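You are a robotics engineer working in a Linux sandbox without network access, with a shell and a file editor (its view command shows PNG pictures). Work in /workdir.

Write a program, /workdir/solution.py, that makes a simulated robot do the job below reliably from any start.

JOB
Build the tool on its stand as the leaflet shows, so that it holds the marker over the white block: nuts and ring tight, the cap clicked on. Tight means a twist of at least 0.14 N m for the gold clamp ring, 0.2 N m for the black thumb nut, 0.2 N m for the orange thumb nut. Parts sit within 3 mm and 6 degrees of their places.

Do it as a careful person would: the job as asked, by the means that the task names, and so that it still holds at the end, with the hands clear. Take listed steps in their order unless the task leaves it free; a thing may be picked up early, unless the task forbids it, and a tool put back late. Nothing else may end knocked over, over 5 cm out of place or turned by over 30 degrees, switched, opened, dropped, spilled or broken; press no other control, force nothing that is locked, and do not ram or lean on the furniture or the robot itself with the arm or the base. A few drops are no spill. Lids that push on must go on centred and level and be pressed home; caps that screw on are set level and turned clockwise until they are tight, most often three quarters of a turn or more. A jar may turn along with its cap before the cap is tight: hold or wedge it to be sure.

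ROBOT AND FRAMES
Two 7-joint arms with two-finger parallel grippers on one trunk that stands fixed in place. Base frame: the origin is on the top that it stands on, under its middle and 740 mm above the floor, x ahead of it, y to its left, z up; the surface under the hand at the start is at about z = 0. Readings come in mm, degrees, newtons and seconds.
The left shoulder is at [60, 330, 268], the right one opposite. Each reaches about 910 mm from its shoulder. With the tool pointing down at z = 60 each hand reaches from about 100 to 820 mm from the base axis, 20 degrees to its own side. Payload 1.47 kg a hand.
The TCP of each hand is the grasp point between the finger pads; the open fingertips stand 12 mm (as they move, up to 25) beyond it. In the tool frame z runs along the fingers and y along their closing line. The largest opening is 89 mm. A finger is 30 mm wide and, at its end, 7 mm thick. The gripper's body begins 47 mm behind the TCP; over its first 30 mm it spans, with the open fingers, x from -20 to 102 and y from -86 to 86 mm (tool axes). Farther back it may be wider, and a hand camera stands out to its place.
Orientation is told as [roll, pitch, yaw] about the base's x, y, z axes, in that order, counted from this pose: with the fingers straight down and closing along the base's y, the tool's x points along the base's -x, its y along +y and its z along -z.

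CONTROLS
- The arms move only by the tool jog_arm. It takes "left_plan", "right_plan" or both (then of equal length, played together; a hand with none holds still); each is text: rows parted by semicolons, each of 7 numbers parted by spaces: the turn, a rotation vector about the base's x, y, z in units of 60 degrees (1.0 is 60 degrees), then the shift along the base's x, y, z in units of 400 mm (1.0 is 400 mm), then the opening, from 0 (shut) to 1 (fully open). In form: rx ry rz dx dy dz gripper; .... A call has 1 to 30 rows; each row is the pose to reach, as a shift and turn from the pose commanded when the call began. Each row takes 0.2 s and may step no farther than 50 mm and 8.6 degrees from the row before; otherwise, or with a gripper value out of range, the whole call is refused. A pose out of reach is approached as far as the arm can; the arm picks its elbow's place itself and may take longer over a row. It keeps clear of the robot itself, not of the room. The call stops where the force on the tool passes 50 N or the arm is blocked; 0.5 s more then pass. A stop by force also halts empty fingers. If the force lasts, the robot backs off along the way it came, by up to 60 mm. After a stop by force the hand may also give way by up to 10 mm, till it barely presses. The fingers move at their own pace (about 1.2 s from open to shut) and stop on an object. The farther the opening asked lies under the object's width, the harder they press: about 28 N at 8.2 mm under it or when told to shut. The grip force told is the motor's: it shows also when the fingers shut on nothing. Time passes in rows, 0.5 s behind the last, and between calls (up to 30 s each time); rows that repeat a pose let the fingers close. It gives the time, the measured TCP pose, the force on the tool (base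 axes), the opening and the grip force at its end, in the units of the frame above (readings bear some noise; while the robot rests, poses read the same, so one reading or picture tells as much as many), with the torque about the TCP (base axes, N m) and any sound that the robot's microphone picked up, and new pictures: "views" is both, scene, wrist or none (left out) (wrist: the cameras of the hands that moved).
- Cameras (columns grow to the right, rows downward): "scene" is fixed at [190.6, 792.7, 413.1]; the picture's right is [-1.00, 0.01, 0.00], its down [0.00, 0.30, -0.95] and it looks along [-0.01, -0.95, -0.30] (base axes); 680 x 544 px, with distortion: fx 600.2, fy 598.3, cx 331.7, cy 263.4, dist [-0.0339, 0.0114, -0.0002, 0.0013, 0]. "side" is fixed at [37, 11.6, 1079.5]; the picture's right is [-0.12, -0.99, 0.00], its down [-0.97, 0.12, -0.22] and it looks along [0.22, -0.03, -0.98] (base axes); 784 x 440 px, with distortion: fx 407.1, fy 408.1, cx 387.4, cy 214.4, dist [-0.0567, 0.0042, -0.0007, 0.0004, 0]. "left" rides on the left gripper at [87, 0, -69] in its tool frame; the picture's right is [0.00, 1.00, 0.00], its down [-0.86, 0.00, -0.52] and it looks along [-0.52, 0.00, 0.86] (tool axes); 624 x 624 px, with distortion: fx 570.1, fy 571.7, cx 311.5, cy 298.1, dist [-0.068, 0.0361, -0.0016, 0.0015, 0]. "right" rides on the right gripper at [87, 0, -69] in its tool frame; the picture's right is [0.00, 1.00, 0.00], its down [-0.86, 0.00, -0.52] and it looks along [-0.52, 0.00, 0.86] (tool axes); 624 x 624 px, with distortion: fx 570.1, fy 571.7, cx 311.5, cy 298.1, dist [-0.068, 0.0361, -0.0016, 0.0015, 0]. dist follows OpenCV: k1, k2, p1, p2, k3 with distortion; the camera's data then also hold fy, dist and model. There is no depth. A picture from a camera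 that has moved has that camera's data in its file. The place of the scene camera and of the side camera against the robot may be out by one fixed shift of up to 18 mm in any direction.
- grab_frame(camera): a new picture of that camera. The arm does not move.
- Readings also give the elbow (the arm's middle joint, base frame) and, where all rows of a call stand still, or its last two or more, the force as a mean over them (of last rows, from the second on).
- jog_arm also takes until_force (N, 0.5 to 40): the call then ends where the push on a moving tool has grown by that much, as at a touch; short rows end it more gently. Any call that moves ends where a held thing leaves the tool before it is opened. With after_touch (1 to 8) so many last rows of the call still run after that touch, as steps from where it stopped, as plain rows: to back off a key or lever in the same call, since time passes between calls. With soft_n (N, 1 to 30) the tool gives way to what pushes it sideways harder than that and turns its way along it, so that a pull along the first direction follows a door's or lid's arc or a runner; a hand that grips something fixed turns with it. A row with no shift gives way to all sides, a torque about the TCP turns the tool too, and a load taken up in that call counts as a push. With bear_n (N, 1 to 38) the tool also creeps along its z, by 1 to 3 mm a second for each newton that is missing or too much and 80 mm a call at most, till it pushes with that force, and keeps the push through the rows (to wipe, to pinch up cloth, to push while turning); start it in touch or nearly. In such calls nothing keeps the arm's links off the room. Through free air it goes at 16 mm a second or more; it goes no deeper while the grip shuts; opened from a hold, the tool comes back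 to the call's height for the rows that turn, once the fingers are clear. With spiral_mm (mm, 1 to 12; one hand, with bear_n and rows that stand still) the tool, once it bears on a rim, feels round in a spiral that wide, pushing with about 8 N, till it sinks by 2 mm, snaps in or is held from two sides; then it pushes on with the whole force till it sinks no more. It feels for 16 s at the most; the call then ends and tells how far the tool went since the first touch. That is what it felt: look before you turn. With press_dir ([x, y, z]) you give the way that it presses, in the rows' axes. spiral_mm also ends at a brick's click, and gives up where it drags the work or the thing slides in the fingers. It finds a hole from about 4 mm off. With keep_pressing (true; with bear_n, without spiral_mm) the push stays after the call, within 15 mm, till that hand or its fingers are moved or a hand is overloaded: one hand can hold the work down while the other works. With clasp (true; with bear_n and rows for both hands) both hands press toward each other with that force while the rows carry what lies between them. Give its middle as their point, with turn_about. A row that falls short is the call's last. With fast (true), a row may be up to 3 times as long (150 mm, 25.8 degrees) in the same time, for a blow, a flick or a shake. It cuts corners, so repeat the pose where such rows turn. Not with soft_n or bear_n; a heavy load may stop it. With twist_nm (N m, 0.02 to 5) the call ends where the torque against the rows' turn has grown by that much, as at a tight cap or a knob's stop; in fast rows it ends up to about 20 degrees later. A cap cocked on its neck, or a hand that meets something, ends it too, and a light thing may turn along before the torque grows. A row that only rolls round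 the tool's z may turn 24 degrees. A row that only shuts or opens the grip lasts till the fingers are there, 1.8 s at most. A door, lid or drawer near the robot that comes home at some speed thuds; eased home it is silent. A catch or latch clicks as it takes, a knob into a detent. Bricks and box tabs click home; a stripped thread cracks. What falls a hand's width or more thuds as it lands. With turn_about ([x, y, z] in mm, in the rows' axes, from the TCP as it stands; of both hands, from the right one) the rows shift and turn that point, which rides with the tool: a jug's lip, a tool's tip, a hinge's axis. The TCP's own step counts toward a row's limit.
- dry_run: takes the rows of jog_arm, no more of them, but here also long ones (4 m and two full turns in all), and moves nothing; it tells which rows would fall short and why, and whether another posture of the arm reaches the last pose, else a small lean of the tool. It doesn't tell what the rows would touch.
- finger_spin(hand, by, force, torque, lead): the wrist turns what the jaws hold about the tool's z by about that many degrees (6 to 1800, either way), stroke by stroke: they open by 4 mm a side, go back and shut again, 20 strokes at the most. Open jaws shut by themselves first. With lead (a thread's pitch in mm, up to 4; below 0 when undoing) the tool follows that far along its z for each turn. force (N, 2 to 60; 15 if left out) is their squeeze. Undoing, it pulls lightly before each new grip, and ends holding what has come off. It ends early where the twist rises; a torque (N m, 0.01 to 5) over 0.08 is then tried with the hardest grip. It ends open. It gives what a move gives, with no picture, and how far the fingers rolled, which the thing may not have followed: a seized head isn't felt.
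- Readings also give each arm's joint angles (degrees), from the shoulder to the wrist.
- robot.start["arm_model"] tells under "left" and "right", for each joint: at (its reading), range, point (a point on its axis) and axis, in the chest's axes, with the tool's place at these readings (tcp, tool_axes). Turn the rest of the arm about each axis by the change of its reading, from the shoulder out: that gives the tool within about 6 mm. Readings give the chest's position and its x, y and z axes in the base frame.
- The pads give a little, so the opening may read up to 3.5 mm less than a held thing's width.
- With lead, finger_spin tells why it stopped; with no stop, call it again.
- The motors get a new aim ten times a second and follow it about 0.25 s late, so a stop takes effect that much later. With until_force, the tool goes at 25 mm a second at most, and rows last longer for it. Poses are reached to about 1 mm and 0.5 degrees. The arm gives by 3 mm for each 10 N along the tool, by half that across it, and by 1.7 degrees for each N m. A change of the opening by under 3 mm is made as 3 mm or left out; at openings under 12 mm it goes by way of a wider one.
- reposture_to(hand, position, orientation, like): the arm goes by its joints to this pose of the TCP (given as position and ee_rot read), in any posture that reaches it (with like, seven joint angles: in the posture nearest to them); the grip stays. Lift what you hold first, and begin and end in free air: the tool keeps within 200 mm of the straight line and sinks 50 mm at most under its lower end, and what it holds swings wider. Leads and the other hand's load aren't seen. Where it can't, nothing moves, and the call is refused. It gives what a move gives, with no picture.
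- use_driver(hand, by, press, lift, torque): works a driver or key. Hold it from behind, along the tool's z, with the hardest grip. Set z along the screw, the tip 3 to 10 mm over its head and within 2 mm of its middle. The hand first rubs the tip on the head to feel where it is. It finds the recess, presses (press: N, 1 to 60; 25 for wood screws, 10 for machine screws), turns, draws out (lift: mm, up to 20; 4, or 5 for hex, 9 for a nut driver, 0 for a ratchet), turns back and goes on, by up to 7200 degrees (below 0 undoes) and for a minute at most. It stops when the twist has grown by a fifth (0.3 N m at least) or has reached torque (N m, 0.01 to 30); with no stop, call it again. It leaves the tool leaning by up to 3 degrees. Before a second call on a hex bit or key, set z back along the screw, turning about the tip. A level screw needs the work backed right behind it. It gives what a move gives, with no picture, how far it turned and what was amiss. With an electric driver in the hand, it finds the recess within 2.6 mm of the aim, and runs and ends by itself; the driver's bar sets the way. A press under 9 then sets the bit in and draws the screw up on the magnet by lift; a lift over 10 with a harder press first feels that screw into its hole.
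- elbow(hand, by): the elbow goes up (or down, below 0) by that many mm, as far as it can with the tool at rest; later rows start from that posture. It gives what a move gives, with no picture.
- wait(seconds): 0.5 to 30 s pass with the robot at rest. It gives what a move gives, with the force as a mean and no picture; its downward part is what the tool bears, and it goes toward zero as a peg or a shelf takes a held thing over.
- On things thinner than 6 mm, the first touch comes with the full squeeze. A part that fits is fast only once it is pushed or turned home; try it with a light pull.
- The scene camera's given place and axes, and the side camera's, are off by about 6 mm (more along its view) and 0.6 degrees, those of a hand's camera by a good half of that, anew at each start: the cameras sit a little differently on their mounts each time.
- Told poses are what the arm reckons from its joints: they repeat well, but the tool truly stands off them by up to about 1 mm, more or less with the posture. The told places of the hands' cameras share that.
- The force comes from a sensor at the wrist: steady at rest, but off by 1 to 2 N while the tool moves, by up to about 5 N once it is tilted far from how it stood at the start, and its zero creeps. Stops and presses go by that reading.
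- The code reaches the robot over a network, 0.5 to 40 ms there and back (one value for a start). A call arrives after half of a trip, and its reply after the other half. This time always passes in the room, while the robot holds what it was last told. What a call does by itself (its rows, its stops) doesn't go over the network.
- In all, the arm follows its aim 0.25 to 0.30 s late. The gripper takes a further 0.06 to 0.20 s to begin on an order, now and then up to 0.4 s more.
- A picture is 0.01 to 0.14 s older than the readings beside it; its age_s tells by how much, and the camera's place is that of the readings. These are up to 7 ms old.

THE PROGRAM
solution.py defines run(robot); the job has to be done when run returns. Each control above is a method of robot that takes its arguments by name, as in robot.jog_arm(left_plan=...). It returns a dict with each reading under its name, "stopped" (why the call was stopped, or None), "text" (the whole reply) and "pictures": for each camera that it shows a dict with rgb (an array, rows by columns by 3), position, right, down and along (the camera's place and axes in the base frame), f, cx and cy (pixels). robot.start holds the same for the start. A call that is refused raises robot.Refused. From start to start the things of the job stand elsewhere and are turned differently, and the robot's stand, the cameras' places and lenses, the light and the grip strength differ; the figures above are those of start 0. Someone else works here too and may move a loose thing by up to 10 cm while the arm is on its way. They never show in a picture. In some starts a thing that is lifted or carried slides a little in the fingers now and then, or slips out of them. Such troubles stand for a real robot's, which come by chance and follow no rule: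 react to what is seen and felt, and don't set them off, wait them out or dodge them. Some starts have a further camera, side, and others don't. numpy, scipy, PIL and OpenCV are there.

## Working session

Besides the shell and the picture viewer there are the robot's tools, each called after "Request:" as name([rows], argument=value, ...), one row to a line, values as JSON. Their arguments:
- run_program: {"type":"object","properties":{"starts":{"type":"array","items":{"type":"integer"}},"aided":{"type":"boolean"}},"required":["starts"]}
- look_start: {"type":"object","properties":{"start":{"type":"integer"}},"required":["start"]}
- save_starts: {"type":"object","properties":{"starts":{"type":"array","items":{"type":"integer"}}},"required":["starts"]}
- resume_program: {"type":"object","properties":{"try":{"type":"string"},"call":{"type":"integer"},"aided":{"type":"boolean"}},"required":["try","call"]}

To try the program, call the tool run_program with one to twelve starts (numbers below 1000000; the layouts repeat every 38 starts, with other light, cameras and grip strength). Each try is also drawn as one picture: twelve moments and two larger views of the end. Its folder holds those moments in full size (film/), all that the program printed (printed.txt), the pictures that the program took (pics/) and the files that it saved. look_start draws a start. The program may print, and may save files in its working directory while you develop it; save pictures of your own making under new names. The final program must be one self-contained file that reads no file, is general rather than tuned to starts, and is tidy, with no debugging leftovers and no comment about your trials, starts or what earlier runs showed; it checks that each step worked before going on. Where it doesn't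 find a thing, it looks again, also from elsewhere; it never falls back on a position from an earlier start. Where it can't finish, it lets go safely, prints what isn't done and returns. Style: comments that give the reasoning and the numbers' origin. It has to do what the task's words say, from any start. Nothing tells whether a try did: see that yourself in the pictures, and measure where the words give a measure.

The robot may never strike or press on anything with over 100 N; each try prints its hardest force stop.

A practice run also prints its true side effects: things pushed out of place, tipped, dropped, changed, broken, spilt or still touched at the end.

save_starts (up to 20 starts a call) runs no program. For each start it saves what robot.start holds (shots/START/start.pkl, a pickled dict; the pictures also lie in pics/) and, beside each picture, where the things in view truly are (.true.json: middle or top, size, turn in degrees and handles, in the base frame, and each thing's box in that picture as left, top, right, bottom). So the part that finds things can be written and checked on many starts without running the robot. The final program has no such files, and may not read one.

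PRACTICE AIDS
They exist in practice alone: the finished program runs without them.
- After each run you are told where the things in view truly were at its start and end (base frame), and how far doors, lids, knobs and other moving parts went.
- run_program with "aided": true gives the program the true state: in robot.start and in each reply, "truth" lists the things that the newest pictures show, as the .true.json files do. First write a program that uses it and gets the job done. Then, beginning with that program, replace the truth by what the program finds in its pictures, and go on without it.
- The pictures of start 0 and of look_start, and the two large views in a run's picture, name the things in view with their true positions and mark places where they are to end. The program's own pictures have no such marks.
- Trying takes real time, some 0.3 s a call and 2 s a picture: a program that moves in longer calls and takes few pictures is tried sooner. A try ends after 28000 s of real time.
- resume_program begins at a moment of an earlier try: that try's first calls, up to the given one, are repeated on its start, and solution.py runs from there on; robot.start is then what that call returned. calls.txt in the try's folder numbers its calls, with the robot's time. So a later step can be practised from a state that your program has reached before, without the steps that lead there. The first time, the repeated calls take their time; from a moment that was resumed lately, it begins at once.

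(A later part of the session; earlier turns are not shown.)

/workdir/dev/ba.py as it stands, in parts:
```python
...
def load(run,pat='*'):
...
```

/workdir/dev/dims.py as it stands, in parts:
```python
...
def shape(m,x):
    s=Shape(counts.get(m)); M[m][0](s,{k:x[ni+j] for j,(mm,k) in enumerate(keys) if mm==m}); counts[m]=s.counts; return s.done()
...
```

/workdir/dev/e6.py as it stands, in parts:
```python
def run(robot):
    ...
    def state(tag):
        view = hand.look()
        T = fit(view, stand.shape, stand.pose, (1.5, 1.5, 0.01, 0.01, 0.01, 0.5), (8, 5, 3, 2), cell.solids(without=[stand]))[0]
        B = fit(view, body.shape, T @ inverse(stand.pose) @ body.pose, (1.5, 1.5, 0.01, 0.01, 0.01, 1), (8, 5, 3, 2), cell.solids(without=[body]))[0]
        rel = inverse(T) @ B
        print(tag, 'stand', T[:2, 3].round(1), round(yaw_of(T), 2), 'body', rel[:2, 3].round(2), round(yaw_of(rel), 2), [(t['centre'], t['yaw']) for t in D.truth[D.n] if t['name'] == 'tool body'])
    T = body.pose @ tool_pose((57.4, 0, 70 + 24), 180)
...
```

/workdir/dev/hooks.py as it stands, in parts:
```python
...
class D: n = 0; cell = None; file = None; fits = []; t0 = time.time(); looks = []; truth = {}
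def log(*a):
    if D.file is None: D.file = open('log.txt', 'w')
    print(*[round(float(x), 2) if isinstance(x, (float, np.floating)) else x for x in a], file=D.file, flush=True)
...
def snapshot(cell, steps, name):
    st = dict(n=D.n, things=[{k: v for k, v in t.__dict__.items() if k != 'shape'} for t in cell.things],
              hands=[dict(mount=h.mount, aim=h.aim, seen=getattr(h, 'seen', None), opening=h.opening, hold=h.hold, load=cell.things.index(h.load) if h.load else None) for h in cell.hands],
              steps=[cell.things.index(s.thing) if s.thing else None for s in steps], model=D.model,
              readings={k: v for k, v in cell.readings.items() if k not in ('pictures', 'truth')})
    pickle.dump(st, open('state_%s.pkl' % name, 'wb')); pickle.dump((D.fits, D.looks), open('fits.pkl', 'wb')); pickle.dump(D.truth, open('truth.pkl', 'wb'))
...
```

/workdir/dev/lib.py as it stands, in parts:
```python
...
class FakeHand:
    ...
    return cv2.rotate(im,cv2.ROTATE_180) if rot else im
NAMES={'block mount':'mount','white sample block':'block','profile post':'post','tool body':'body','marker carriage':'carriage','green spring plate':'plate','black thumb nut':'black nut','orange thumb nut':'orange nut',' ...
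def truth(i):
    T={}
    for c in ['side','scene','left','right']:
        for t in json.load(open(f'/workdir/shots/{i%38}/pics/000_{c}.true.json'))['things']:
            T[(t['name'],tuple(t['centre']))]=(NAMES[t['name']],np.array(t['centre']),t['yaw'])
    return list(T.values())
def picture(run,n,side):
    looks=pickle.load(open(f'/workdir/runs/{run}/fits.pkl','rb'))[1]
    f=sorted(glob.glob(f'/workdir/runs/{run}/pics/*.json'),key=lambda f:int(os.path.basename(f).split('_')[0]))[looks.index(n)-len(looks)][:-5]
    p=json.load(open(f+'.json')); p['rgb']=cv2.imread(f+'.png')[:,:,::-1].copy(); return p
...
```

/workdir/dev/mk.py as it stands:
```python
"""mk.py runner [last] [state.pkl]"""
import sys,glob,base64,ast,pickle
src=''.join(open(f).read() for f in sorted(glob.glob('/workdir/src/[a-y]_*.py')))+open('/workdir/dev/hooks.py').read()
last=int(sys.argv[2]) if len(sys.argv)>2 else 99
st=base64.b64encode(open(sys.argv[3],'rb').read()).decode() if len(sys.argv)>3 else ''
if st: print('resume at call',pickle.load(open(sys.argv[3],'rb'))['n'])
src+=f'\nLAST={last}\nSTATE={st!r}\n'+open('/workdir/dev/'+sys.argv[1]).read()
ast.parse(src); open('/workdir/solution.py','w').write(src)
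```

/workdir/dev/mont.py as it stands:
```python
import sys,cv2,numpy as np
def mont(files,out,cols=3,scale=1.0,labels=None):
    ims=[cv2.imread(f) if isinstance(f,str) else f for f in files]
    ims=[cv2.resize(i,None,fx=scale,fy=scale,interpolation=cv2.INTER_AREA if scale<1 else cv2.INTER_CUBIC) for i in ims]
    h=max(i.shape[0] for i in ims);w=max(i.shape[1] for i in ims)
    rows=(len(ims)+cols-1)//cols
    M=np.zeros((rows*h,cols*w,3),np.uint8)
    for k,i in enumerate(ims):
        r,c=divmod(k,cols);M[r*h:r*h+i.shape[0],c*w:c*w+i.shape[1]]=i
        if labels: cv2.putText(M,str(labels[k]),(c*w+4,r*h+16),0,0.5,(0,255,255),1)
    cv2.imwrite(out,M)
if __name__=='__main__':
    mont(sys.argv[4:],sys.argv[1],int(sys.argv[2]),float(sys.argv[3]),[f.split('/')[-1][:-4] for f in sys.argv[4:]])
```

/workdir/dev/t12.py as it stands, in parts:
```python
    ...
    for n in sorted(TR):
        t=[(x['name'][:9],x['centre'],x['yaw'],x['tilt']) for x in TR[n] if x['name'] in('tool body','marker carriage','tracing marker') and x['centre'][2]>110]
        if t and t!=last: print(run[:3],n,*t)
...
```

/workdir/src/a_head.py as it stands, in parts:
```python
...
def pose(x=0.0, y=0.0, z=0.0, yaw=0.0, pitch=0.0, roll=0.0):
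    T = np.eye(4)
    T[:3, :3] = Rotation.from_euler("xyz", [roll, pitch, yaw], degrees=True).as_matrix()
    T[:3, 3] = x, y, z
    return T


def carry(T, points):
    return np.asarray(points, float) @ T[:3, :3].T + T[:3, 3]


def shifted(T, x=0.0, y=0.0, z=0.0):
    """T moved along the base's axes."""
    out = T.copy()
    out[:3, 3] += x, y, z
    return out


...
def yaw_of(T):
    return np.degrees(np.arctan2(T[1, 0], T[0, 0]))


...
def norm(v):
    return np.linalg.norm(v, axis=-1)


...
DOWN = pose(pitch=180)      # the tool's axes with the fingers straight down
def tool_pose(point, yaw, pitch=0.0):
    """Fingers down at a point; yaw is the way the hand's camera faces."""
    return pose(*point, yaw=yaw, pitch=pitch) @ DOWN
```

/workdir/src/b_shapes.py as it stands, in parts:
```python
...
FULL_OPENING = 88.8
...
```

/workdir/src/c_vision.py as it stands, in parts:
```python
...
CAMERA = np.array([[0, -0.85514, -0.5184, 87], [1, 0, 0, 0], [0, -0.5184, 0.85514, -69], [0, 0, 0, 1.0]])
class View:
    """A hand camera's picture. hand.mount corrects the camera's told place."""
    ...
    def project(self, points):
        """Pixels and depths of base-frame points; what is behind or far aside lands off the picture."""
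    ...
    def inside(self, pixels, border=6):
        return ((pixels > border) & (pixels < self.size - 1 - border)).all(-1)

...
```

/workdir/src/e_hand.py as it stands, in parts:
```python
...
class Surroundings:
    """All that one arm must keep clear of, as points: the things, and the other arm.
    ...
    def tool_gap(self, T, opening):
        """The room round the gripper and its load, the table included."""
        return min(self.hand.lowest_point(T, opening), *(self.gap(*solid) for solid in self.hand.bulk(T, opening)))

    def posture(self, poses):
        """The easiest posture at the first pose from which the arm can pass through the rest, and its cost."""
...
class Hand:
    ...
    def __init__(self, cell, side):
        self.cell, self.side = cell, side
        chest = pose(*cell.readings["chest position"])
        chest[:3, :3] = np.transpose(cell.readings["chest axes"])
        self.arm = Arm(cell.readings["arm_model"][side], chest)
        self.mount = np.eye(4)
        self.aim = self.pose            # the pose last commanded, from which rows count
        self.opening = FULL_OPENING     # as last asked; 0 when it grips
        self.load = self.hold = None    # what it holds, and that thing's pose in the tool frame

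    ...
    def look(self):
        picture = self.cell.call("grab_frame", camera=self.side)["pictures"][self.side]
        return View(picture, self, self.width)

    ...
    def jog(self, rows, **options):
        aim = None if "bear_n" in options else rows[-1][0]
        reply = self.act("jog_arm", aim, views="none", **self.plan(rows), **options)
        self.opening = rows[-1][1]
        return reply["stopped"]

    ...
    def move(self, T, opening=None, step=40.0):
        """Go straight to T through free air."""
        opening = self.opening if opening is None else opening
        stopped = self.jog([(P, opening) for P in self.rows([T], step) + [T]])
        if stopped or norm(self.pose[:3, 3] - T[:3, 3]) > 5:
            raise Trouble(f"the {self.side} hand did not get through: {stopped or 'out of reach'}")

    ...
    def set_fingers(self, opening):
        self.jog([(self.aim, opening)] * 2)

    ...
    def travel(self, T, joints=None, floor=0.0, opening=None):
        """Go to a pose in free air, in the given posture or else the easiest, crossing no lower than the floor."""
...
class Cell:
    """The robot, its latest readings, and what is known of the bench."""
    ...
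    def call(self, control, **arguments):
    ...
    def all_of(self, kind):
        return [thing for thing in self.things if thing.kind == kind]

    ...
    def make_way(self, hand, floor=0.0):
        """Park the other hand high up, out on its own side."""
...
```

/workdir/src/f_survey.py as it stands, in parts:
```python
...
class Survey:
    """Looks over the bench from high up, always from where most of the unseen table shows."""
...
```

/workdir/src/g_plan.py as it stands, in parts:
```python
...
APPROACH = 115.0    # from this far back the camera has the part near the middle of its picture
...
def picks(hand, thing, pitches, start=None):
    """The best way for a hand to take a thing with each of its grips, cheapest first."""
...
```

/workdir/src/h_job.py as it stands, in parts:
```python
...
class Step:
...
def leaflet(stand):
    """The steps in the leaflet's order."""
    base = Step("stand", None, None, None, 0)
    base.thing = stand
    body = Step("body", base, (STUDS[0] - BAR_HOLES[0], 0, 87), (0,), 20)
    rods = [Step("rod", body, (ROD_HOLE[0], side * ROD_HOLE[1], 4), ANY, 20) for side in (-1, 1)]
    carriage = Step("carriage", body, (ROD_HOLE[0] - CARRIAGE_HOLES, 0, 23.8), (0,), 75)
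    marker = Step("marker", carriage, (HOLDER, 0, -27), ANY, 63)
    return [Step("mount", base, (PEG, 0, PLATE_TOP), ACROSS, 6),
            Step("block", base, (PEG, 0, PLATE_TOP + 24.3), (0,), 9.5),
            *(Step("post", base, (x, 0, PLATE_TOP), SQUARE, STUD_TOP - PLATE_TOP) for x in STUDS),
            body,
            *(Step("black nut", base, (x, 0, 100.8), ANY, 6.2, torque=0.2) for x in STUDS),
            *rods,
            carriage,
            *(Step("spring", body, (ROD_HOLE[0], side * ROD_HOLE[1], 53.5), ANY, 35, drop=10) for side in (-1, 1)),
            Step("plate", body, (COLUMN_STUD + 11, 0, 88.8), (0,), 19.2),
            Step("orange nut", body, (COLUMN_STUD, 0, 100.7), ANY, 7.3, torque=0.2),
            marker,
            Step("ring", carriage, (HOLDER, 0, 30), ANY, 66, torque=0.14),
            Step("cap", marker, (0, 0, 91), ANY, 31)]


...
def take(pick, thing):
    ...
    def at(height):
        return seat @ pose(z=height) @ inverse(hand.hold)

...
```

```bash
cd /workdir && cat > dev/e8.py <<'E'

NAMES={'block mount':'mount','white sample block':'block','profile post':'post','tool body':'body','marker carriage':'carriage','green spring plate':'plate','black thumb nut':'black nut','orange thumb nut':'orange nut','gold clamp ring':'ring','guide rod':'rod','coil spring':'spring','tracing marker':'marker','red pen cap':'cap'}
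def aim_at(cell, hand, point, yaw, dist):
    for dy in (0, 30, -30, 60, -60, 90, -90):
        T = tool_pose(point, yaw + dy) @ pose(*(-CAMERA[:3, 3] - dist * CAMERA[:3, 2]))
        around = Surroundings(hand)
        if around.tool_gap(T, FULL_OPENING) < 25 or around.posture([T])[0] > 3: continue
        try: hand.travel(T, opening=FULL_OPENING); return hand.look()
        except Trouble as e: log(e)
def run(robot):
    D.model = robot.start['arm_model']; cell = Cell(robot); survey = Survey(cell); survey.run()
    steps = leaflet(cell.all_of('stand')[0])
    rng = np.random.default_rng(int(abs(cell.all_of('stand')[0].pose[1, 3]) * 10))
    out = []
    order = ['post', 'rod', 'spring', 'marker', 'cap', 'rod', 'spring', 'post', 'black nut', 'ring', 'orange nut', 'plate', 'carriage', 'mount', 'block', 'body']
    for kind in order:
        try:
            opts = [(p.cost, t, p) for t in cell.all_of(kind) for h in cell.hands for p in picks(h, t, (0,))[:1]]
            if not opts: continue
            _, thing, pick = min(opts, key=lambda o: o[0]); hand = pick.hand
            cell.make_way(hand)
            mode = rng.choice(['lift', 'top', 'side']); real = False
            global APPROACH
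            try:
                take(pick, thing)
            except Trouble as e:
                if 'left the tool' not in str(e): raise
                real = True
            if not real:
                A = hand.aim; w = pick.width + 20
                toward = cell.all_of('stand')[0].pose[:3, 3] - A[:3, 3]; toward[2] = 0; toward /= norm(toward)
                if mode == 'lift': rows = [(shifted(A, z=-10 * k), 0) for k in range(1, 5)] + [(shifted(A, z=-40 + 10 * k), w) for k in range(1, 6)]
                elif mode == 'top': rows = [(A, w)] * 2
                else:
                    v = rng.uniform(10, 30); rows = [(shifted(A, z=20), 0), (shifted(A, z=40), 0)] + [(shifted(A, *(toward[:2] * v * k), 40), 0 if k < 1 else w) for k in range(1, 5)]
                real = 'left the tool' in str(hand.jog(rows))
            hand.load = None; cell.things.remove(thing); at = hand.pose[:3, 3].copy(); start = carry(thing.pose, thing.shape.middle)
            hand.move(shifted(hand.pose, z=30), FULL_OPENING)
            cell.call('wait', seconds=2)
            yaw = yaw_of(hand.pose @ DOWN); ns = []
            v = aim_at(cell, hand, (*at[:2], 0), yaw, 380); ns.append(v.n)
            known = [carry(t.pose, t.shape.middle) for t in cell.all_of(kind)] + [o['true']['centre'] for o in out if o['kind'] == kind and o['true']]
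            c = [t for t in D.truth[v.n] if NAMES[t['name']] == kind and all(norm(np.array(t['centre']) - k) > 8 for k in known)]
            true = c[0] if c else None
            if true:
                for turn in (0, 100):
                    v = aim_at(cell, hand, (*true['centre'][:2], 0), yaw + turn, 330 if turn else 300)
                    if v: ns.append(v.n)
            out.append(dict(kind=kind, mode='REAL' if real else str(mode), at=at, start=start, true=true, looks=ns, side=hand.side, mount=hand.mount, things=[(t.kind, t.pose.copy()) for t in cell.things]))
            log('DROP', kind, out[-1]['mode'], true and (np.array(true['centre']) - (*at[:2], 0), true['tilt'], true['foot_top_z']))
            pickle.dump(out, open('drops.pkl', 'wb'))
        except Exception as e:
            log('FAIL', kind, repr(e))
            for h in cell.hands:
                if h.load: cell.things.remove(h.load); h.load = None; h.set_fingers(FULL_OPENING)
    snapshot(cell, steps, 'end')
E
python dev/mk.py e8.py
```

```text
(no output)
```

Request:
run_program(starts=[1,3,4,5,7,10], aided=true)

```text
start 1: the program ran to its end; ended at 561 s after 317 calls; force stops 0; side effects: none; picture: runs/023_start1/film.png
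truly, at the start (base frame, mm): block mount middle [184.0, 17.0, 17.0], turned -157.0 degrees; white sample block middle [236.0, -328.0, 21.0], turned 72.0 degrees; profile post middle [183.0, 449.0, 38.0], turned -74.0 degrees; profile post middle [437.0, 332.0, 38.0], turned -140.0 degrees; tool body middle [376.0, 533.0, 54.0], turned -174.0 degrees; guide rod middle [430.0, -17.0, 52.0], turned -94.0 degrees; coil spring middle [426.0, -91.0, 37.0], turned -94.0 degrees; guide rod middle [427.0, -57.0, 52.0], turned -94.0 degrees; coil spring middle [424.0, -126.0, 37.0], turned -94.0 degrees; marker carriage middle [361.0, -292.0, 18.0], turned -126.0 degrees; green spring plate middle [157.0, -129.0, 6.0], turned -47.0 degrees; tracing marker middle [419.0, -200.0, 84.0], turned -94.0 degrees; black thumb nut middle [451.0, 150.0, 8.0], turned -65.0 degrees; black thumb nut middle [387.0, 97.0, 8.0], turned -4.0 degrees; orange thumb nut middle [315.0, 348.0, 8.0], turned 179.0 degrees; gold clamp ring middle [267.0, -207.0, 8.0], turned -1.0 degrees
truly, at the end (base frame, mm): block mount middle [183.0, 17.0, 17.0], turned -158.0 degrees; white sample block middle [236.0, -328.0, 21.0], turned 72.0 degrees; profile post middle [143.0, 438.0, 13.0], turned -74.0 degrees; profile post middle [486.0, 373.0, 13.0], turned 39.0 degrees; tool body middle [372.0, 534.0, 54.0], turned -174.0 degrees; guide rod middle [432.0, 43.0, 13.0], turned 143.0 degrees; coil spring middle [396.0, -8.0, 5.0], turned -4.0 degrees; guide rod middle [428.0, -59.0, 51.0], turned -79.0 degrees; coil spring middle [428.0, -130.0, 40.0], turned -97.0 degrees; marker carriage middle [358.0, -288.0, 18.0], turned -116.0 degrees; green spring plate middle [146.0, -137.0, 6.0], turned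 -46.0 degrees; tracing marker middle [359.0, -71.0, 6.0], turned 3.0 degrees; black thumb nut middle [438.0, 148.0, 8.0], turned -77.0 degrees; black thumb nut middle [387.0, 97.0, 8.0], turned -4.0 degrees; orange thumb nut middle [361.0, 428.0, 8.0], turned 172.0 degrees; gold clamp ring middle [244.0, -159.0, 8.0], turned 1.0 degrees

start 3: the program ran to its end; ended at 533 s after 300 calls; force stops 0; side effects: none; picture: runs/023_start3/film.png
truly, at the start (base frame, mm): block mount middle [338.0, -277.0, 17.0], turned -33.0 degrees; white sample block middle [199.0, -356.0, 21.0], turned 41.0 degrees; profile post middle [190.0, 302.0, 38.0], turned -99.0 degrees; profile post middle [266.0, 385.0, 38.0], turned -95.0 degrees; tool body middle [389.0, 226.0, 54.0], turned 93.0 degrees; guide rod middle [443.0, -138.0, 52.0], turned -90.0 degrees; coil spring middle [445.0, -212.0, 37.0], turned -90.0 degrees; guide rod middle [443.0, -178.0, 52.0], turned -90.0 degrees; coil spring middle [445.0, -247.0, 37.0], turned -90.0 degrees; marker carriage middle [434.0, 39.0, 18.0], turned -138.0 degrees; green spring plate middle [193.0, -175.0, 6.0], turned 167.0 degrees; tracing marker middle [445.0, -322.0, 84.0], turned -90.0 degrees; black thumb nut middle [479.0, 263.0, 8.0], turned -34.0 degrees; black thumb nut middle [401.0, -77.0, 8.0], turned 95.0 degrees; orange thumb nut middle [329.0, 447.0, 8.0], turned -49.0 degrees; gold clamp ring middle [251.0, -496.0, 8.0], turned 58.0 degrees
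truly, at the end (base frame, mm): block mount middle [337.0, -278.0, 17.0], turned -35.0 degrees; white sample block middle [199.0, -356.0, 21.0], turned 41.0 degrees; profile post middle [190.0, 302.0, 38.0], turned -99.0 degrees; profile post middle [266.0, 385.0, 38.0], turned -95.0 degrees; tool body middle [375.0, 226.0, 54.0], turned 105.0 degrees; guide rod middle [466.0, -154.0, 23.0], turned -113.0 degrees; coil spring middle [439.0, -202.0, 37.0], turned -90.0 degrees; guide rod middle [442.0, -173.0, 51.0], turned -105.0 degrees; coil spring middle [445.0, -246.0, 37.0], turned -91.0 degrees; marker carriage middle [434.0, 39.0, 18.0], turned -139.0 degrees; green spring plate middle [204.0, -158.0, 6.0], turned 170.0 degrees; tracing marker middle [445.0, -321.0, 84.0], turned -93.0 degrees; black thumb nut middle [462.0, 243.0, 8.0], turned -34.0 degrees; black thumb nut middle [401.0, -77.0, 8.0], turned 95.0 degrees; orange thumb nut middle [549.0, 399.0, 8.0], turned -75.0 degrees; gold clamp ring middle [252.0, -491.0, 8.0], turned 58.0 degrees

start 4: the program ran to its end; ended at 569 s after 313 calls; force stops 0; side effects: none; picture: runs/023_start4/film.png
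truly, at the start (base frame, mm): block mount middle [457.0, -79.0, 17.0], turned -80.0 degrees; white sample block middle [12.0, 130.0, 21.0], turned -155.0 degrees; profile post middle [364.0, 527.0, 38.0], turned -29.0 degrees; profile post middle [332.0, 384.0, 38.0], turned -144.0 degrees; tool body middle [237.0, 490.0, 54.0], turned 98.0 degrees; guide rod middle [348.0, 77.0, 52.0], turned -89.0 degrees; coil spring middle [351.0, 3.0, 37.0], turned -89.0 degrees; guide rod middle [349.0, 37.0, 52.0], turned -89.0 degrees; coil spring middle [352.0, -32.0, 37.0], turned -89.0 degrees; marker carriage middle [202.0, -102.0, 18.0], turned -161.0 degrees; green spring plate middle [349.0, -257.0, 6.0], turned 178.0 degrees; tracing marker middle [353.0, -107.0, 84.0], turned -89.0 degrees; black thumb nut middle [110.0, 167.0, 8.0], turned -144.0 degrees; black thumb nut middle [357.0, 456.0, 8.0], turned 94.0 degrees; orange thumb nut middle [358.0, 163.0, 8.0], turned 162.0 degrees; gold clamp ring middle [245.0, -216.0, 8.0], turned -6.0 degrees
truly, at the end (base frame, mm): block mount middle [463.0, -80.0, 17.0], turned -84.0 degrees; white sample block middle [31.0, 118.0, 27.0], turned -173.0 degrees; profile post middle [364.0, 528.0, 38.0], turned -23.0 degrees; profile post middle [333.0, 384.0, 38.0], turned -144.0 degrees; tool body middle [236.0, 491.0, 54.0], turned 99.0 degrees; guide rod middle [314.0, 120.0, 12.0], turned 63.0 degrees; coil spring middle [349.0, 3.0, 37.0], turned -90.0 degrees; guide rod middle [338.0, 115.0, 18.0], turned -160.0 degrees; coil spring middle [339.0, -54.0, 25.0], turned -37.0 degrees; marker carriage middle [195.0, -102.0, 18.0], turned -164.0 degrees; green spring plate middle [262.0, -291.0, 6.0], turned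 169.0 degrees; tracing marker middle [413.0, -122.0, 33.0], turned -114.0 degrees; black thumb nut middle [110.0, 167.0, 8.0], turned -144.0 degrees; black thumb nut middle [357.0, 456.0, 8.0], turned 94.0 degrees; orange thumb nut middle [368.0, 115.0, 13.0], turned 163.0 degrees; gold clamp ring middle [330.0, -213.0, 8.0], turned -78.0 degrees

start 5: the program ran to its end; ended at 552 s after 312 calls; force stops 0; side effects: none; picture: runs/023_start5/film.png
truly, at the start (base frame, mm): block mount middle [301.0, -388.0, 17.0], turned -68.0 degrees; white sample block middle [410.0, -519.0, 21.0], turned -76.0 degrees; profile post middle [295.0, 245.0, 38.0], turned 55.0 degrees; profile post middle [459.0, -104.0, 38.0], turned 1.0 degrees; tool body middle [134.0, 147.0, 54.0], turned -73.0 degrees; guide rod middle [424.0, -238.0, 52.0], turned -88.0 degrees; coil spring middle [428.0, -312.0, 37.0], turned -88.0 degrees; guide rod middle [426.0, -278.0, 52.0], turned -88.0 degrees; coil spring middle [430.0, -347.0, 37.0], turned -88.0 degrees; marker carriage middle [430.0, -7.0, 18.0], turned -170.0 degrees; green spring plate middle [442.0, -167.0, 6.0], turned 118.0 degrees; tracing marker middle [432.0, -422.0, 84.0], turned -88.0 degrees; black thumb nut middle [471.0, 119.0, 8.0], turned 31.0 degrees; black thumb nut middle [336.0, 152.0, 8.0], turned 108.0 degrees; orange thumb nut middle [457.0, 227.0, 8.0], turned -93.0 degrees; gold clamp ring middle [191.0, -489.0, 8.0], turned 120.0 degrees
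truly, at the end (base frame, mm): block mount middle [300.0, -388.0, 17.0], turned -67.0 degrees; white sample block middle [447.0, -500.0, 21.0], turned -92.0 degrees; profile post middle [237.0, 245.0, 13.0], turned 109.0 degrees; profile post middle [477.0, -67.0, 13.0], turned -15.0 degrees; tool body middle [134.0, 143.0, 54.0], turned -73.0 degrees; guide rod middle [444.0, -198.0, 3.0], turned -71.0 degrees; coil spring middle [378.0, -264.0, 5.0], turned 68.0 degrees; guide rod middle [423.0, -277.0, 51.0], turned -88.0 degrees; coil spring middle [353.0, -312.0, 5.0], turned 69.0 degrees; marker carriage middle [416.0, -26.0, 18.0], turned -164.0 degrees; green spring plate middle [440.0, -165.0, 6.0], turned 116.0 degrees; tracing marker middle [530.0, -387.0, 7.0], turned -75.0 degrees; black thumb nut middle [471.0, 119.0, 8.0], turned 31.0 degrees; black thumb nut middle [337.0, 152.0, 8.0], turned 115.0 degrees; orange thumb nut middle [456.0, 227.0, 8.0], turned -85.0 degrees; gold clamp ring middle [320.0, -492.0, 8.0], turned 60.0 degrees

start 7: the program ran to its end; ended at 517 s after 297 calls; force stops 0; side effects: none; picture: runs/023_start7/film.png
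truly, at the start (base frame, mm): block mount middle [191.0, -443.0, 17.0], turned -132.0 degrees; white sample block middle [402.0, -658.0, 21.0], turned 43.0 degrees; profile post middle [406.0, 33.0, 38.0], turned -83.0 degrees; profile post middle [341.0, 187.0, 38.0], turned 168.0 degrees; tool body middle [198.0, 182.0, 54.0], turned 27.0 degrees; guide rod middle [424.0, -346.0, 52.0], turned -95.0 degrees; coil spring middle [420.0, -420.0, 37.0], turned -95.0 degrees; guide rod middle [421.0, -386.0, 52.0], turned -95.0 degrees; coil spring middle [417.0, -455.0, 37.0], turned -95.0 degrees; marker carriage middle [408.0, -125.0, 18.0], turned 6.0 degrees; green spring plate middle [289.0, -629.0, 6.0], turned 106.0 degrees; tracing marker middle [410.0, -530.0, 84.0], turned -95.0 degrees; black thumb nut middle [395.0, -37.0, 8.0], turned 61.0 degrees; black thumb nut middle [335.0, 322.0, 8.0], turned -167.0 degrees; orange thumb nut middle [133.0, -54.0, 8.0], turned 78.0 degrees; gold clamp ring middle [338.0, -361.0, 8.0], turned -148.0 degrees
truly, at the end (base frame, mm): block mount middle [191.0, -443.0, 17.0], turned -132.0 degrees; white sample block middle [355.0, -614.0, 21.0], turned 51.0 degrees; profile post middle [448.0, 40.0, 13.0], turned -84.0 degrees; profile post middle [340.0, 188.0, 38.0], turned 168.0 degrees; tool body middle [208.0, 179.0, 54.0], turned 25.0 degrees; guide rod middle [419.0, -348.0, 51.0], turned -109.0 degrees; coil spring middle [417.0, -420.0, 37.0], turned -94.0 degrees; guide rod middle [460.0, -389.0, 19.0], turned -110.0 degrees; coil spring middle [307.0, -458.0, 5.0], turned -86.0 degrees; marker carriage middle [415.0, -128.0, 18.0], turned 4.0 degrees; green spring plate middle [287.0, -585.0, 6.0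], turned 112.0 degrees; tracing marker middle [310.0, -419.0, 6.0], turned 30.0 degrees; black thumb nut middle [487.0, 9.0, 8.0], turned -47.0 degrees; black thumb nut middle [335.0, 322.0, 8.0], turned -167.0 degrees; orange thumb nut middle [133.0, -52.0, 8.0], turned 82.0 degrees; gold clamp ring middle [364.0, -320.0, 13.0], turned -89.0 degrees

start 10: the program ran to its end; ended at 528 s after 311 calls; force stops 0; side effects: none; picture: runs/023_start10/film.png
truly, at the start (base frame, mm): block mount middle [149.0, -474.0, 17.0], turned 52.0 degrees; white sample block middle [337.0, -728.0, 21.0], turned -67.0 degrees; profile post middle [258.0, -51.0, 38.0], turned -83.0 degrees; profile post middle [441.0, -215.0, 38.0], turned 174.0 degrees; tool body middle [268.0, 102.0, 54.0], turned -1.0 degrees; guide rod middle [425.0, -413.0, 52.0], turned -90.0 degrees; coil spring middle [426.0, -487.0, 37.0], turned -90.0 degrees; guide rod middle [425.0, -453.0, 52.0], turned -90.0 degrees; coil spring middle [426.0, -522.0, 37.0], turned -90.0 degrees; marker carriage middle [418.0, -294.0, 18.0], turned -76.0 degrees; green spring plate middle [587.0, -559.0, 6.0], turned 74.0 degrees; tracing marker middle [425.0, -597.0, 84.0], turned -90.0 degrees; black thumb nut middle [107.0, 14.0, 8.0], turned -14.0 degrees; black thumb nut middle [411.0, -11.0, 8.0], turned -3.0 degrees; orange thumb nut middle [96.0, -120.0, 8.0], turned -167.0 degrees; gold clamp ring middle [292.0, -463.0, 8.0], turned 19.0 degrees
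truly, at the end (base frame, mm): block mount middle [155.0, -477.0, 17.0], turned 50.0 degrees; white sample block middle [344.0, -729.0, 21.0], turned -105.0 degrees; profile post middle [258.0, -51.0, 38.0], turned -87.0 degrees; profile post middle [423.0, -236.0, 13.0], turned -83.0 degrees; tool body middle [274.0, 95.0, 54.0], turned -7.0 degrees; guide rod middle [428.0, -407.0, 51.0], turned -106.0 degrees; coil spring middle [402.0, -482.0, 25.0], turned -100.0 degrees; guide rod middle [367.0, -436.0, 3.0], turned -171.0 degrees; coil spring middle [404.0, -524.0, 25.0], turned -83.0 degrees; marker carriage middle [423.0, -304.0, 18.0], turned -72.0 degrees; green spring plate middle [585.0, -562.0, 6.0], turned 76.0 degrees; tracing marker middle [384.0, -543.0, 7.0], turned -1.0 degrees; black thumb nut middle [107.0, 14.0, 8.0], turned -14.0 degrees; black thumb nut middle [397.0, 169.0, 8.0], turned -48.0 degrees; orange thumb nut middle [95.0, -120.0, 8.0], turned -152.0 degrees; gold clamp ring middle [283.0, -439.0, 14.0], turned -95.0 degrees
```

```bash
cd /workdir; python - <<'E'
import pickle,collections,numpy as np
rows=collections.defaultdict(list)
for s in (1,3,4,5,7,10):
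    for k,d in enumerate(pickle.load(open(f'runs/023_start{s}/drops.pkl','rb'))):
        t=d['true']
        rows[d['kind']].append(f"{s}.{k}{d['mode'][0]}:"+(f"t{t['tilt']} z{t['foot_top_z'][0]:.0f} d{np.hypot(*(np.array(t['centre'][:2])-d['at'][:2])):.0f}" if t else 'same/none'))
for k,v in rows.items(): print(k,' | '.join(v))
E
grep -h FAIL runs/023_*/log.txt | cut -c1-150
```

```text
post 1.0l:t90 z0 d63 | 1.7t:t90 z0 d42 | 4.0t:t0 z0 d1 | 4.7t:t0 z0 d0 | 5.0l:t90 z0 d57 | 5.7l:t90 z0 d41 | 7.0t:t0 z0 d3 | 7.6t:t90 z0 d43 | 10.0t:t90 z0 d29 | 10.7l:t0 z0 d2
rod 1.1t:t103 z-1 d53 | 1.5t:t6 z4 d10 | 3.0t:t12 z8 d4 | 3.4l:t90 z19 d27 | 4.1l:t79 z-1 d53 | 4.5t:t109 z-2 d69 | 5.1t:t82 z11 d28 | 5.5t:t5 z4 d5 | 7.1t:t7 z4 d13 | 7.4l:t111 z-2 d35 | 10.1t:t7 z4 d8 | 10.5s:t90 z-1 d77
spring 1.2t:t30 z22 d13 | 1.6s:t90 z-2 d38 | 3.1s:t0 z20 d50 | 3.5l:t0 z20 d5 | 4.2l:t90 z18 d32 | 4.6t:t0 z20 d7 | 5.2l:t90 z-2 d85 | 5.6l:t90 z0 d61 | 7.2s:t90 z-2 d106 | 7.5t:t0 z20 d7 | 10.2t:t90 z19 d22 | 10.6l:t91 z19 d22
marker 1.3s:t91 z-2 d55 | 3.2t:t0 z23 d2 | 4.3s:t118 z-4 d155 | 5.3l:t91 z-2 d106 | 7.3s:t91 z-4 d67 | 10.3s:t91 z-4 d59
cap 1.4l:same/none | 3.3t:same/none | 4.4t:same/none | 5.4t:same/none | 10.4l:same/none
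black nut 1.8s:t0 z0 d74 | 3.6s:t0 z0 d49 | 5.8l:t0 z0 d2 | 7.7t:t0 z0 d104 | 10.8s:t180 z0 d246
orange nut 1.9l:t0 z0 d91 | 3.8s:t0 z0 d225 | 4.9s:t90 z-1 d79 | 5.10l:t0 z0 d0 | 7.9l:t0 z0 d3
plate 1.10t:t0 z0 d13 | 3.9t:t0 z0 d19 | 5.11R:t0 z0 d2 | 7.10s:t0 z0 d74 | 10.10l:t0 z0 d3
carriage 1.11s:t0 z0 d123 | 3.10l:t0 z0 d21 | 4.10l:t0 z0 d29 | 5.12s:t0 z0 d51 | 7.11l:t0 z0 d27
mount 1.12t:t0 z0 d1 | 3.11t:t0 z0 d1 | 4.11t:t0 z0 d7 | 5.13l:t0 z0 d1 | 10.11s:t0 z0 d51
body 1.13l:t0 z0 d14 | 3.12s:t0 z0 d54 | 4.12s:t0 z0 d69 | 7.13l:t0 z0 d12 | 10.13t:t0 z0 d13
ring 3.7s:t0 z0 d56 | 4.8s:t0 z0 d96 | 5.9t:t180 z0 d132 | 7.8t:t151 z-2 d47 | 10.9s:t90 z-1 d82
block 5.14t:t0 z0 d42 | 7.12R:t0 z0 d65 | 10.12l:t0 z0 d9
FAIL ring Trouble('the fingers closed to 0 mm on the ring')
FAIL block Trouble('the left hand did not get through: out of reach')
FAIL orange nut Trouble('the left hand did not get through: out of reach')
FAIL carriage AttributeError("'NoneType' object has no attribute 'n'")
FAIL post Trouble('the right hand did not get through: out of reach')
FAIL post Trouble('the right hand did not get through: out of reach')
FAIL block Trouble('the left hand did not get through: out of reach')
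FAIL black nut Trouble('the right hand did not get through: out of reach')
FAIL plate Trouble('the fingers met something on the way to the plate')
FAIL block Trouble('the right hand did not get through: out of reach')
FAIL body Trouble('the right hand did not get through: out of reach')
FAIL cap Trouble('the fingers closed to 0 mm on the cap')
FAIL mount Trouble('reposture_to was refused: it found no way there; nothing moved')
```

```bash
cd /workdir && cat > dev/drops.py <<'E'
from lib import *
from mont import mont
def drop(name):
    s,k=name.split('.'); run=f'023_start{s}'; d=pickle.load(open(f'/workdir/runs/{run}/drops.pkl','rb'))[int(k)]
    h=FakeHand(); h.mount=d['mount']; d['views']=[View(picture(run,n,''),h,88.8) for n in d['looks']]
    return d
def crop(v,c,r,size=200):
    p,depth=v.project(np.array([c],float)); p=p[0]; half=r*v.focal[0]/depth[0]; z=size/(2*half)
    im=(255*(v.rgb[:,:,::-1]/255.)**.8).astype(np.uint8)
    return cv2.rotate(cv2.warpAffine(im,np.array([[z,0,-z*(p[0]-half)],[0,z,-z*(p[1]-half)]]),(size,size),flags=cv2.INTER_CUBIC),cv2.ROTATE_180)
if __name__=='__main__':
    ims=[];lab=[]
    for n in sys.argv[1:]:
        d=drop(n); r=max(d['true']['size'])*.6+12
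        for v in d['views'][-2:]: ims.append(crop(v,d['true']['centre'],r)); lab.append(n+' t%d'%d['true']['tilt'])
    mont(ims,'/workdir/view/a.png',8,1,lab)
E
cd dev; python drops.py 10.8 4.9 5.9 7.8 10.9 1.0 1.1 1.5 3.0 3.4 4.1 4.5 5.1 7.4 1.2 1.6 3.1 4.2 10.2 1.3 4.3 10.3 5.3 7.2
```

```text
(no output)
```

View /workdir/view/a.png

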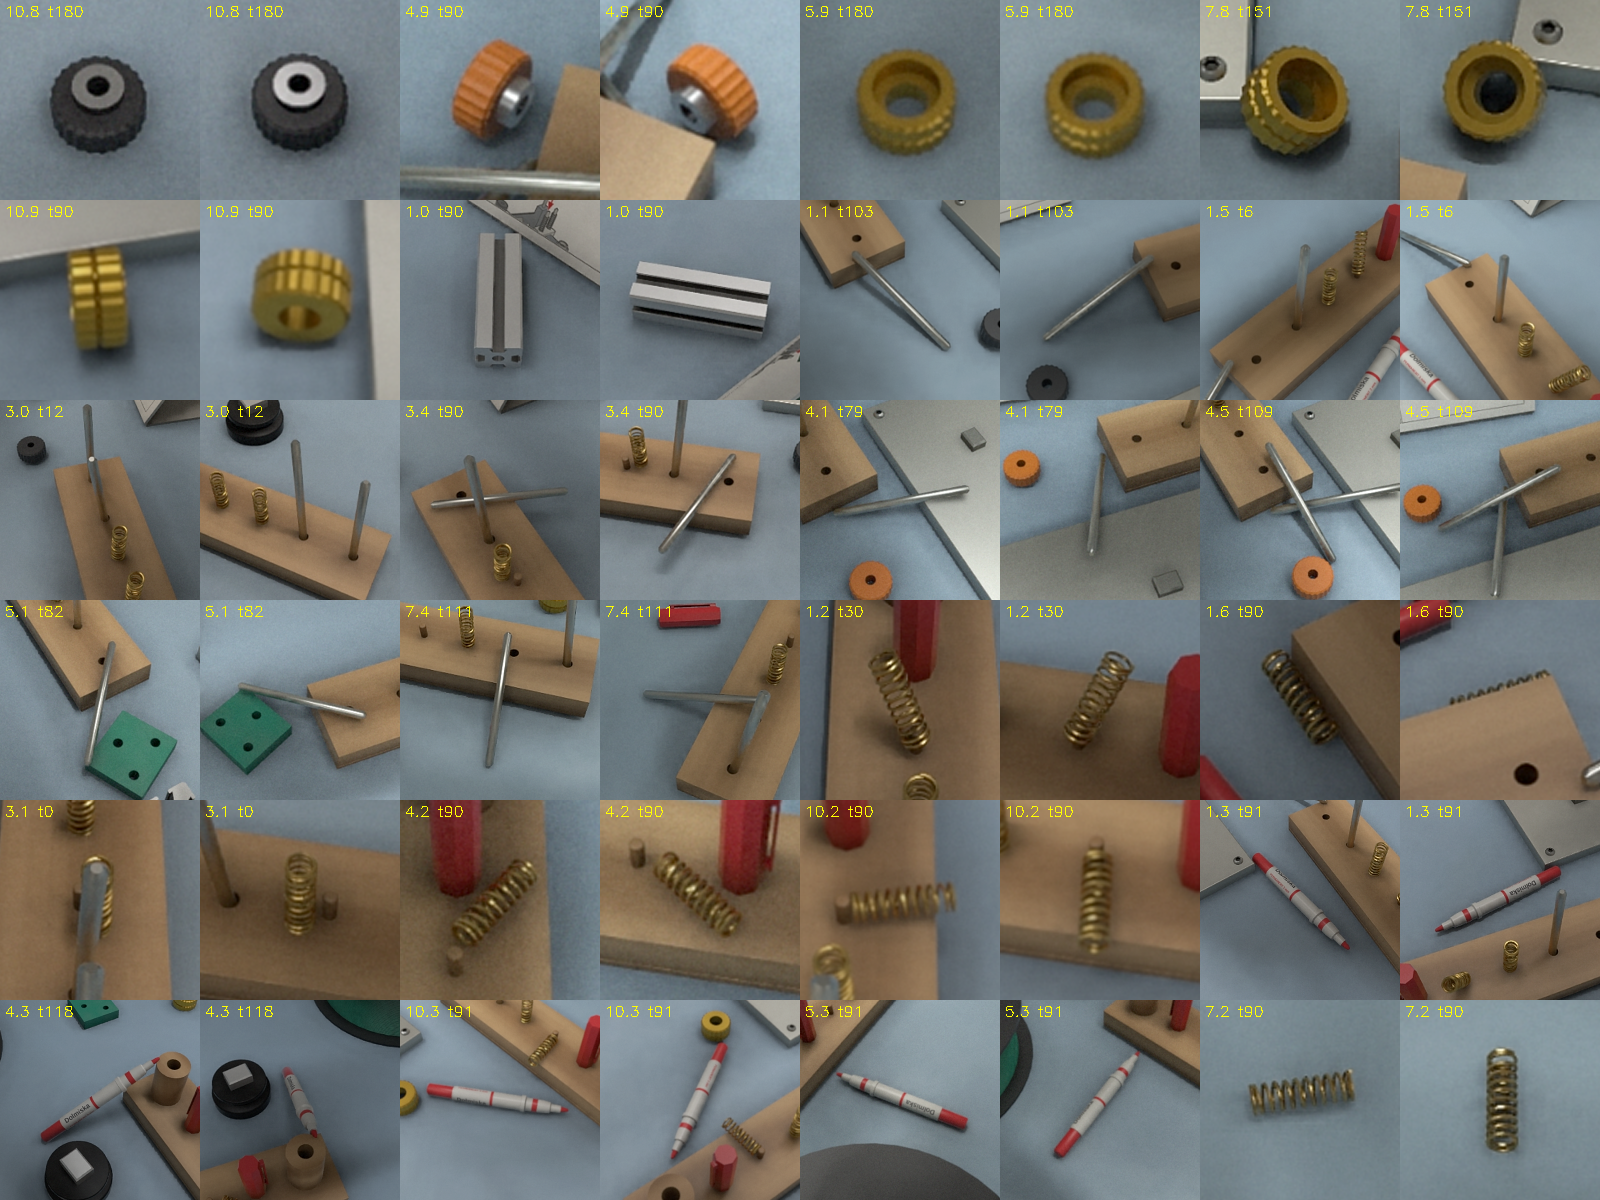

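```bash
cd /workdir && for s in 1 3 4 5 7 10; do grep -B3 "FAIL.*\(reach\|refused\)" runs/023_start$s/log.txt | grep "^  #\|FAIL" | sed 's/, /,/g; s/ F \[.*\] w / w /' | cut -c1-330; done
```

```text
  #295 t525/575 rep l 1  [587.4,149.4,304.9] [-0.3,-0.3,113.4] w 69.6 0.0
  #296 t528/577 rep l 1  [280.2,-283.7,149.7] [-0.1,-0.2,72.4] w 69.6 0.1
  #297 t530/578 jog l 3  [247.5,-316.0,148.6] [0.0,-0.1,72.5] w 69.6 0.1 left hand out of reach,approached as far as the arm can: row 2 (row 2: the arm would meet the other arm; short by 14.0 mm and 0.0 degrees)
FAIL block Trouble('the left hand did not get through: out of reach')
  #29 t98/179 jog r 2  [260.6,-39.8,400.0] [0.0,0.0,-120.2] w 41.0 0.0
  #30 t101/181 rep r 1  [283.9,211.1,187.9] [0.1,0.0,171.5] w 41.0 0.1
  #31 t102/182 jog r 5  [247.4,247.9,187.5] [0.1,0.0,171.6] w 41.0 0.0 right hand out of reach,approached as far as the arm can: row 2 (row 2: the arm would meet the other arm; short by 14.0 mm and 0.0 degrees)
FAIL post Trouble('the right hand did not get through: out of reach')
  #146 t292/354 rep r 1  [543.0,-181.3,312.0] [0.2,0.3,169.3] w 41.0 0.0
  #147 t294/355 rep r 1  [283.3,210.4,187.8] [0.0,0.0,171.4] w 41.0 0.2
  #148 t295/355 jog r 5  [247.2,246.1,188.0] [-0.1,0.0,171.4] w 41.0 0.0 right hand out of reach,approached as far as the arm can: row 2 (row 2: the arm would meet the other arm; short by 14.0 mm and 0.0 degrees)
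FAIL post Trouble('the right hand did not get through: out of reach')
  #275 t491/522 jog l 2  [414.7,-245.9,213.8] [0.0,0.0,-157.9] w 69.9 0.1
  #276 t492/523 rep l 1  [291.6,-264.8,148.6] [-0.2,0.0,-137.8] w 69.9 0.0
  #277 t494/524 jog l 5  [246.4,-310.6,149.0] [-0.2,-0.1,-137.9] w 69.9 0.1 left hand out of reach,approached as far as the arm can: row 3 (row 3: the arm would meet the other arm; short by 32.0 mm and 0.0 degrees)
FAIL block Trouble('the left hand did not get through: out of reach')
  #177 t342/401 rep r 1  [457.7,-246.9,320.2] [0.0,0.2,-63.1] w 42.0 0.1
  #178 t345/402 rep r 1  [153.4,124.7,146.8] [0.0,-0.1,38.6] w 42.0 0.2
  #179 t346/403 jog r 3  [124.9,153.1,147.3] [-0.1,0.0,38.6] w 42.0 0.0 right hand out of reach,approached as far as the arm can: row 2 (row 2: the arm would meet the other arm; short by 20.0 mm and 0.0 degrees)
FAIL black nut Trouble('the right hand did not get through: out of reach')
  #291 t535/553 jog r 6  [24.5,136.7,149.2] [0.0,0.2,-155.4] w 54.0 22.2
  #292 t536/554 jog r 6  [24.6,136.3,164.9] [0.0,0.1,-155.4] w 54.0 22.8 right hand out of reach,approached as far as the arm can: row 1 (row 1: the arm would meet the other arm; short by 4.0 mm and 0.0 degrees)
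  #293 t537/555 jog r 2  [24.6,136.5,165.1] [0.0,0.1,-155.4] w 88.4 0.1 right hand out of reach,approached as far as the arm can: row 1 (row 1: the arm would meet the other arm; short by 30.0 mm and 0.0 degrees) heard: thud
FAIL block Trouble('the right hand did not get through: out of reach')
  #310 t548/611 jog r 6  [137.7,129.8,161.7] [-0.1,0.0,-73.5] w 18.0 21.6
  #311 t551/613 jog r 9  [138.0,129.9,172.1] [-0.1,0.0,-73.5] w 37.6 0.2 heard: thud
  #312 t552/614 jog r 2  [138.1,130.1,197.1] [0.1,0.1,-73.5] w 88.7 0.0 right hand out of reach,approached as far as the arm can: row 1 (row 1: the arm would meet the other arm; short by 5.0 mm and 0.0 degrees)
FAIL body Trouble('the right hand did not get through: out of reach')
  #252 t436/481 rep r 1  [65.9,-739.9,589.2] [62.1,-47.6,168.5] w 71.5 0.0
  #253 t438/483 rep r 1  [285.6,-726.6,436.7] [-67.6,-59.6,-11.5] w 71.5 0.0
  #254 reposture_to REFUSED reposture_to was refused: it found no way there; nothing moved
FAIL mount Trouble('reposture_to was refused: it found no way there; nothing moved')
  #213 t375/439 jog l 6  [96.1,-119.8,145.8] [0.1,-0.1,60.9] w 25.3 27.9
  #214 t376/441 jog l 6  [96.1,-119.6,178.1] [0.1,-0.1,60.9] w 25.3 28.2 left hand out of reach,approached as far as the arm can: row 2 (row 2: the arm would meet the other arm; short by 7.0 mm and 0.0 degrees)
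  #215 t378/442 jog l 2  [96.1,-119.7,178.1] [0.1,-0.1,60.9] w 89.0 0.0 left hand out of reach,approached as far as the arm can: row 1 (row 1: the arm would meet the other arm; short by 30.0 mm and 0.0 degrees) heard: thud
FAIL orange nut Trouble('the left hand did not get through: out of reach')
```

```bash
cd /workdir/dev && cp -r ../src ../src_v1 && python - <<'E'
from drops import *
ims=[];lab=[]
d=drop('5.3'); ims.append(crop(d['views'][-2],d['true']['centre'],66,700)); lab.append('marker')
d=drop('7.4')
T=pickle.load(open('/workdir/runs/023_start7/truth.pkl','rb'))
cap=[t for t in T[d['looks'][-1]] if 'cap' in t['name']][0]; print(cap)
looks=sorted(T); out=[]
for n in looks:
    c=[t for t in T[n] if 'cap' in t['name'] and t['tilt']>45]
    if not c: continue
    p=picture('023_start7',n,''); h=FakeHand(); v=View(p,h,88.8); px,dep=v.project(np.array([c[0]['centre']]))
    if v.inside(px,50)[0] and dep[0]<400: out.append((dep[0],n,crop(v,c[0]['centre'],34,350)))
out.sort(key=lambda o:o[0]); print([(round(o[0]),o[1]) for o in out])
ims.append(np.vstack([np.hstack([o[2] for o in out[:2]]),np.hstack([o[2] for o in out[2:4]])])); lab.append('cap')
mont(ims,'/workdir/view/a.png',2,1,lab)
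E
```

```text
Traceback (most recent call last):
  File "<stdin>", line 6, in <module>
IndexError: list index out of range
```

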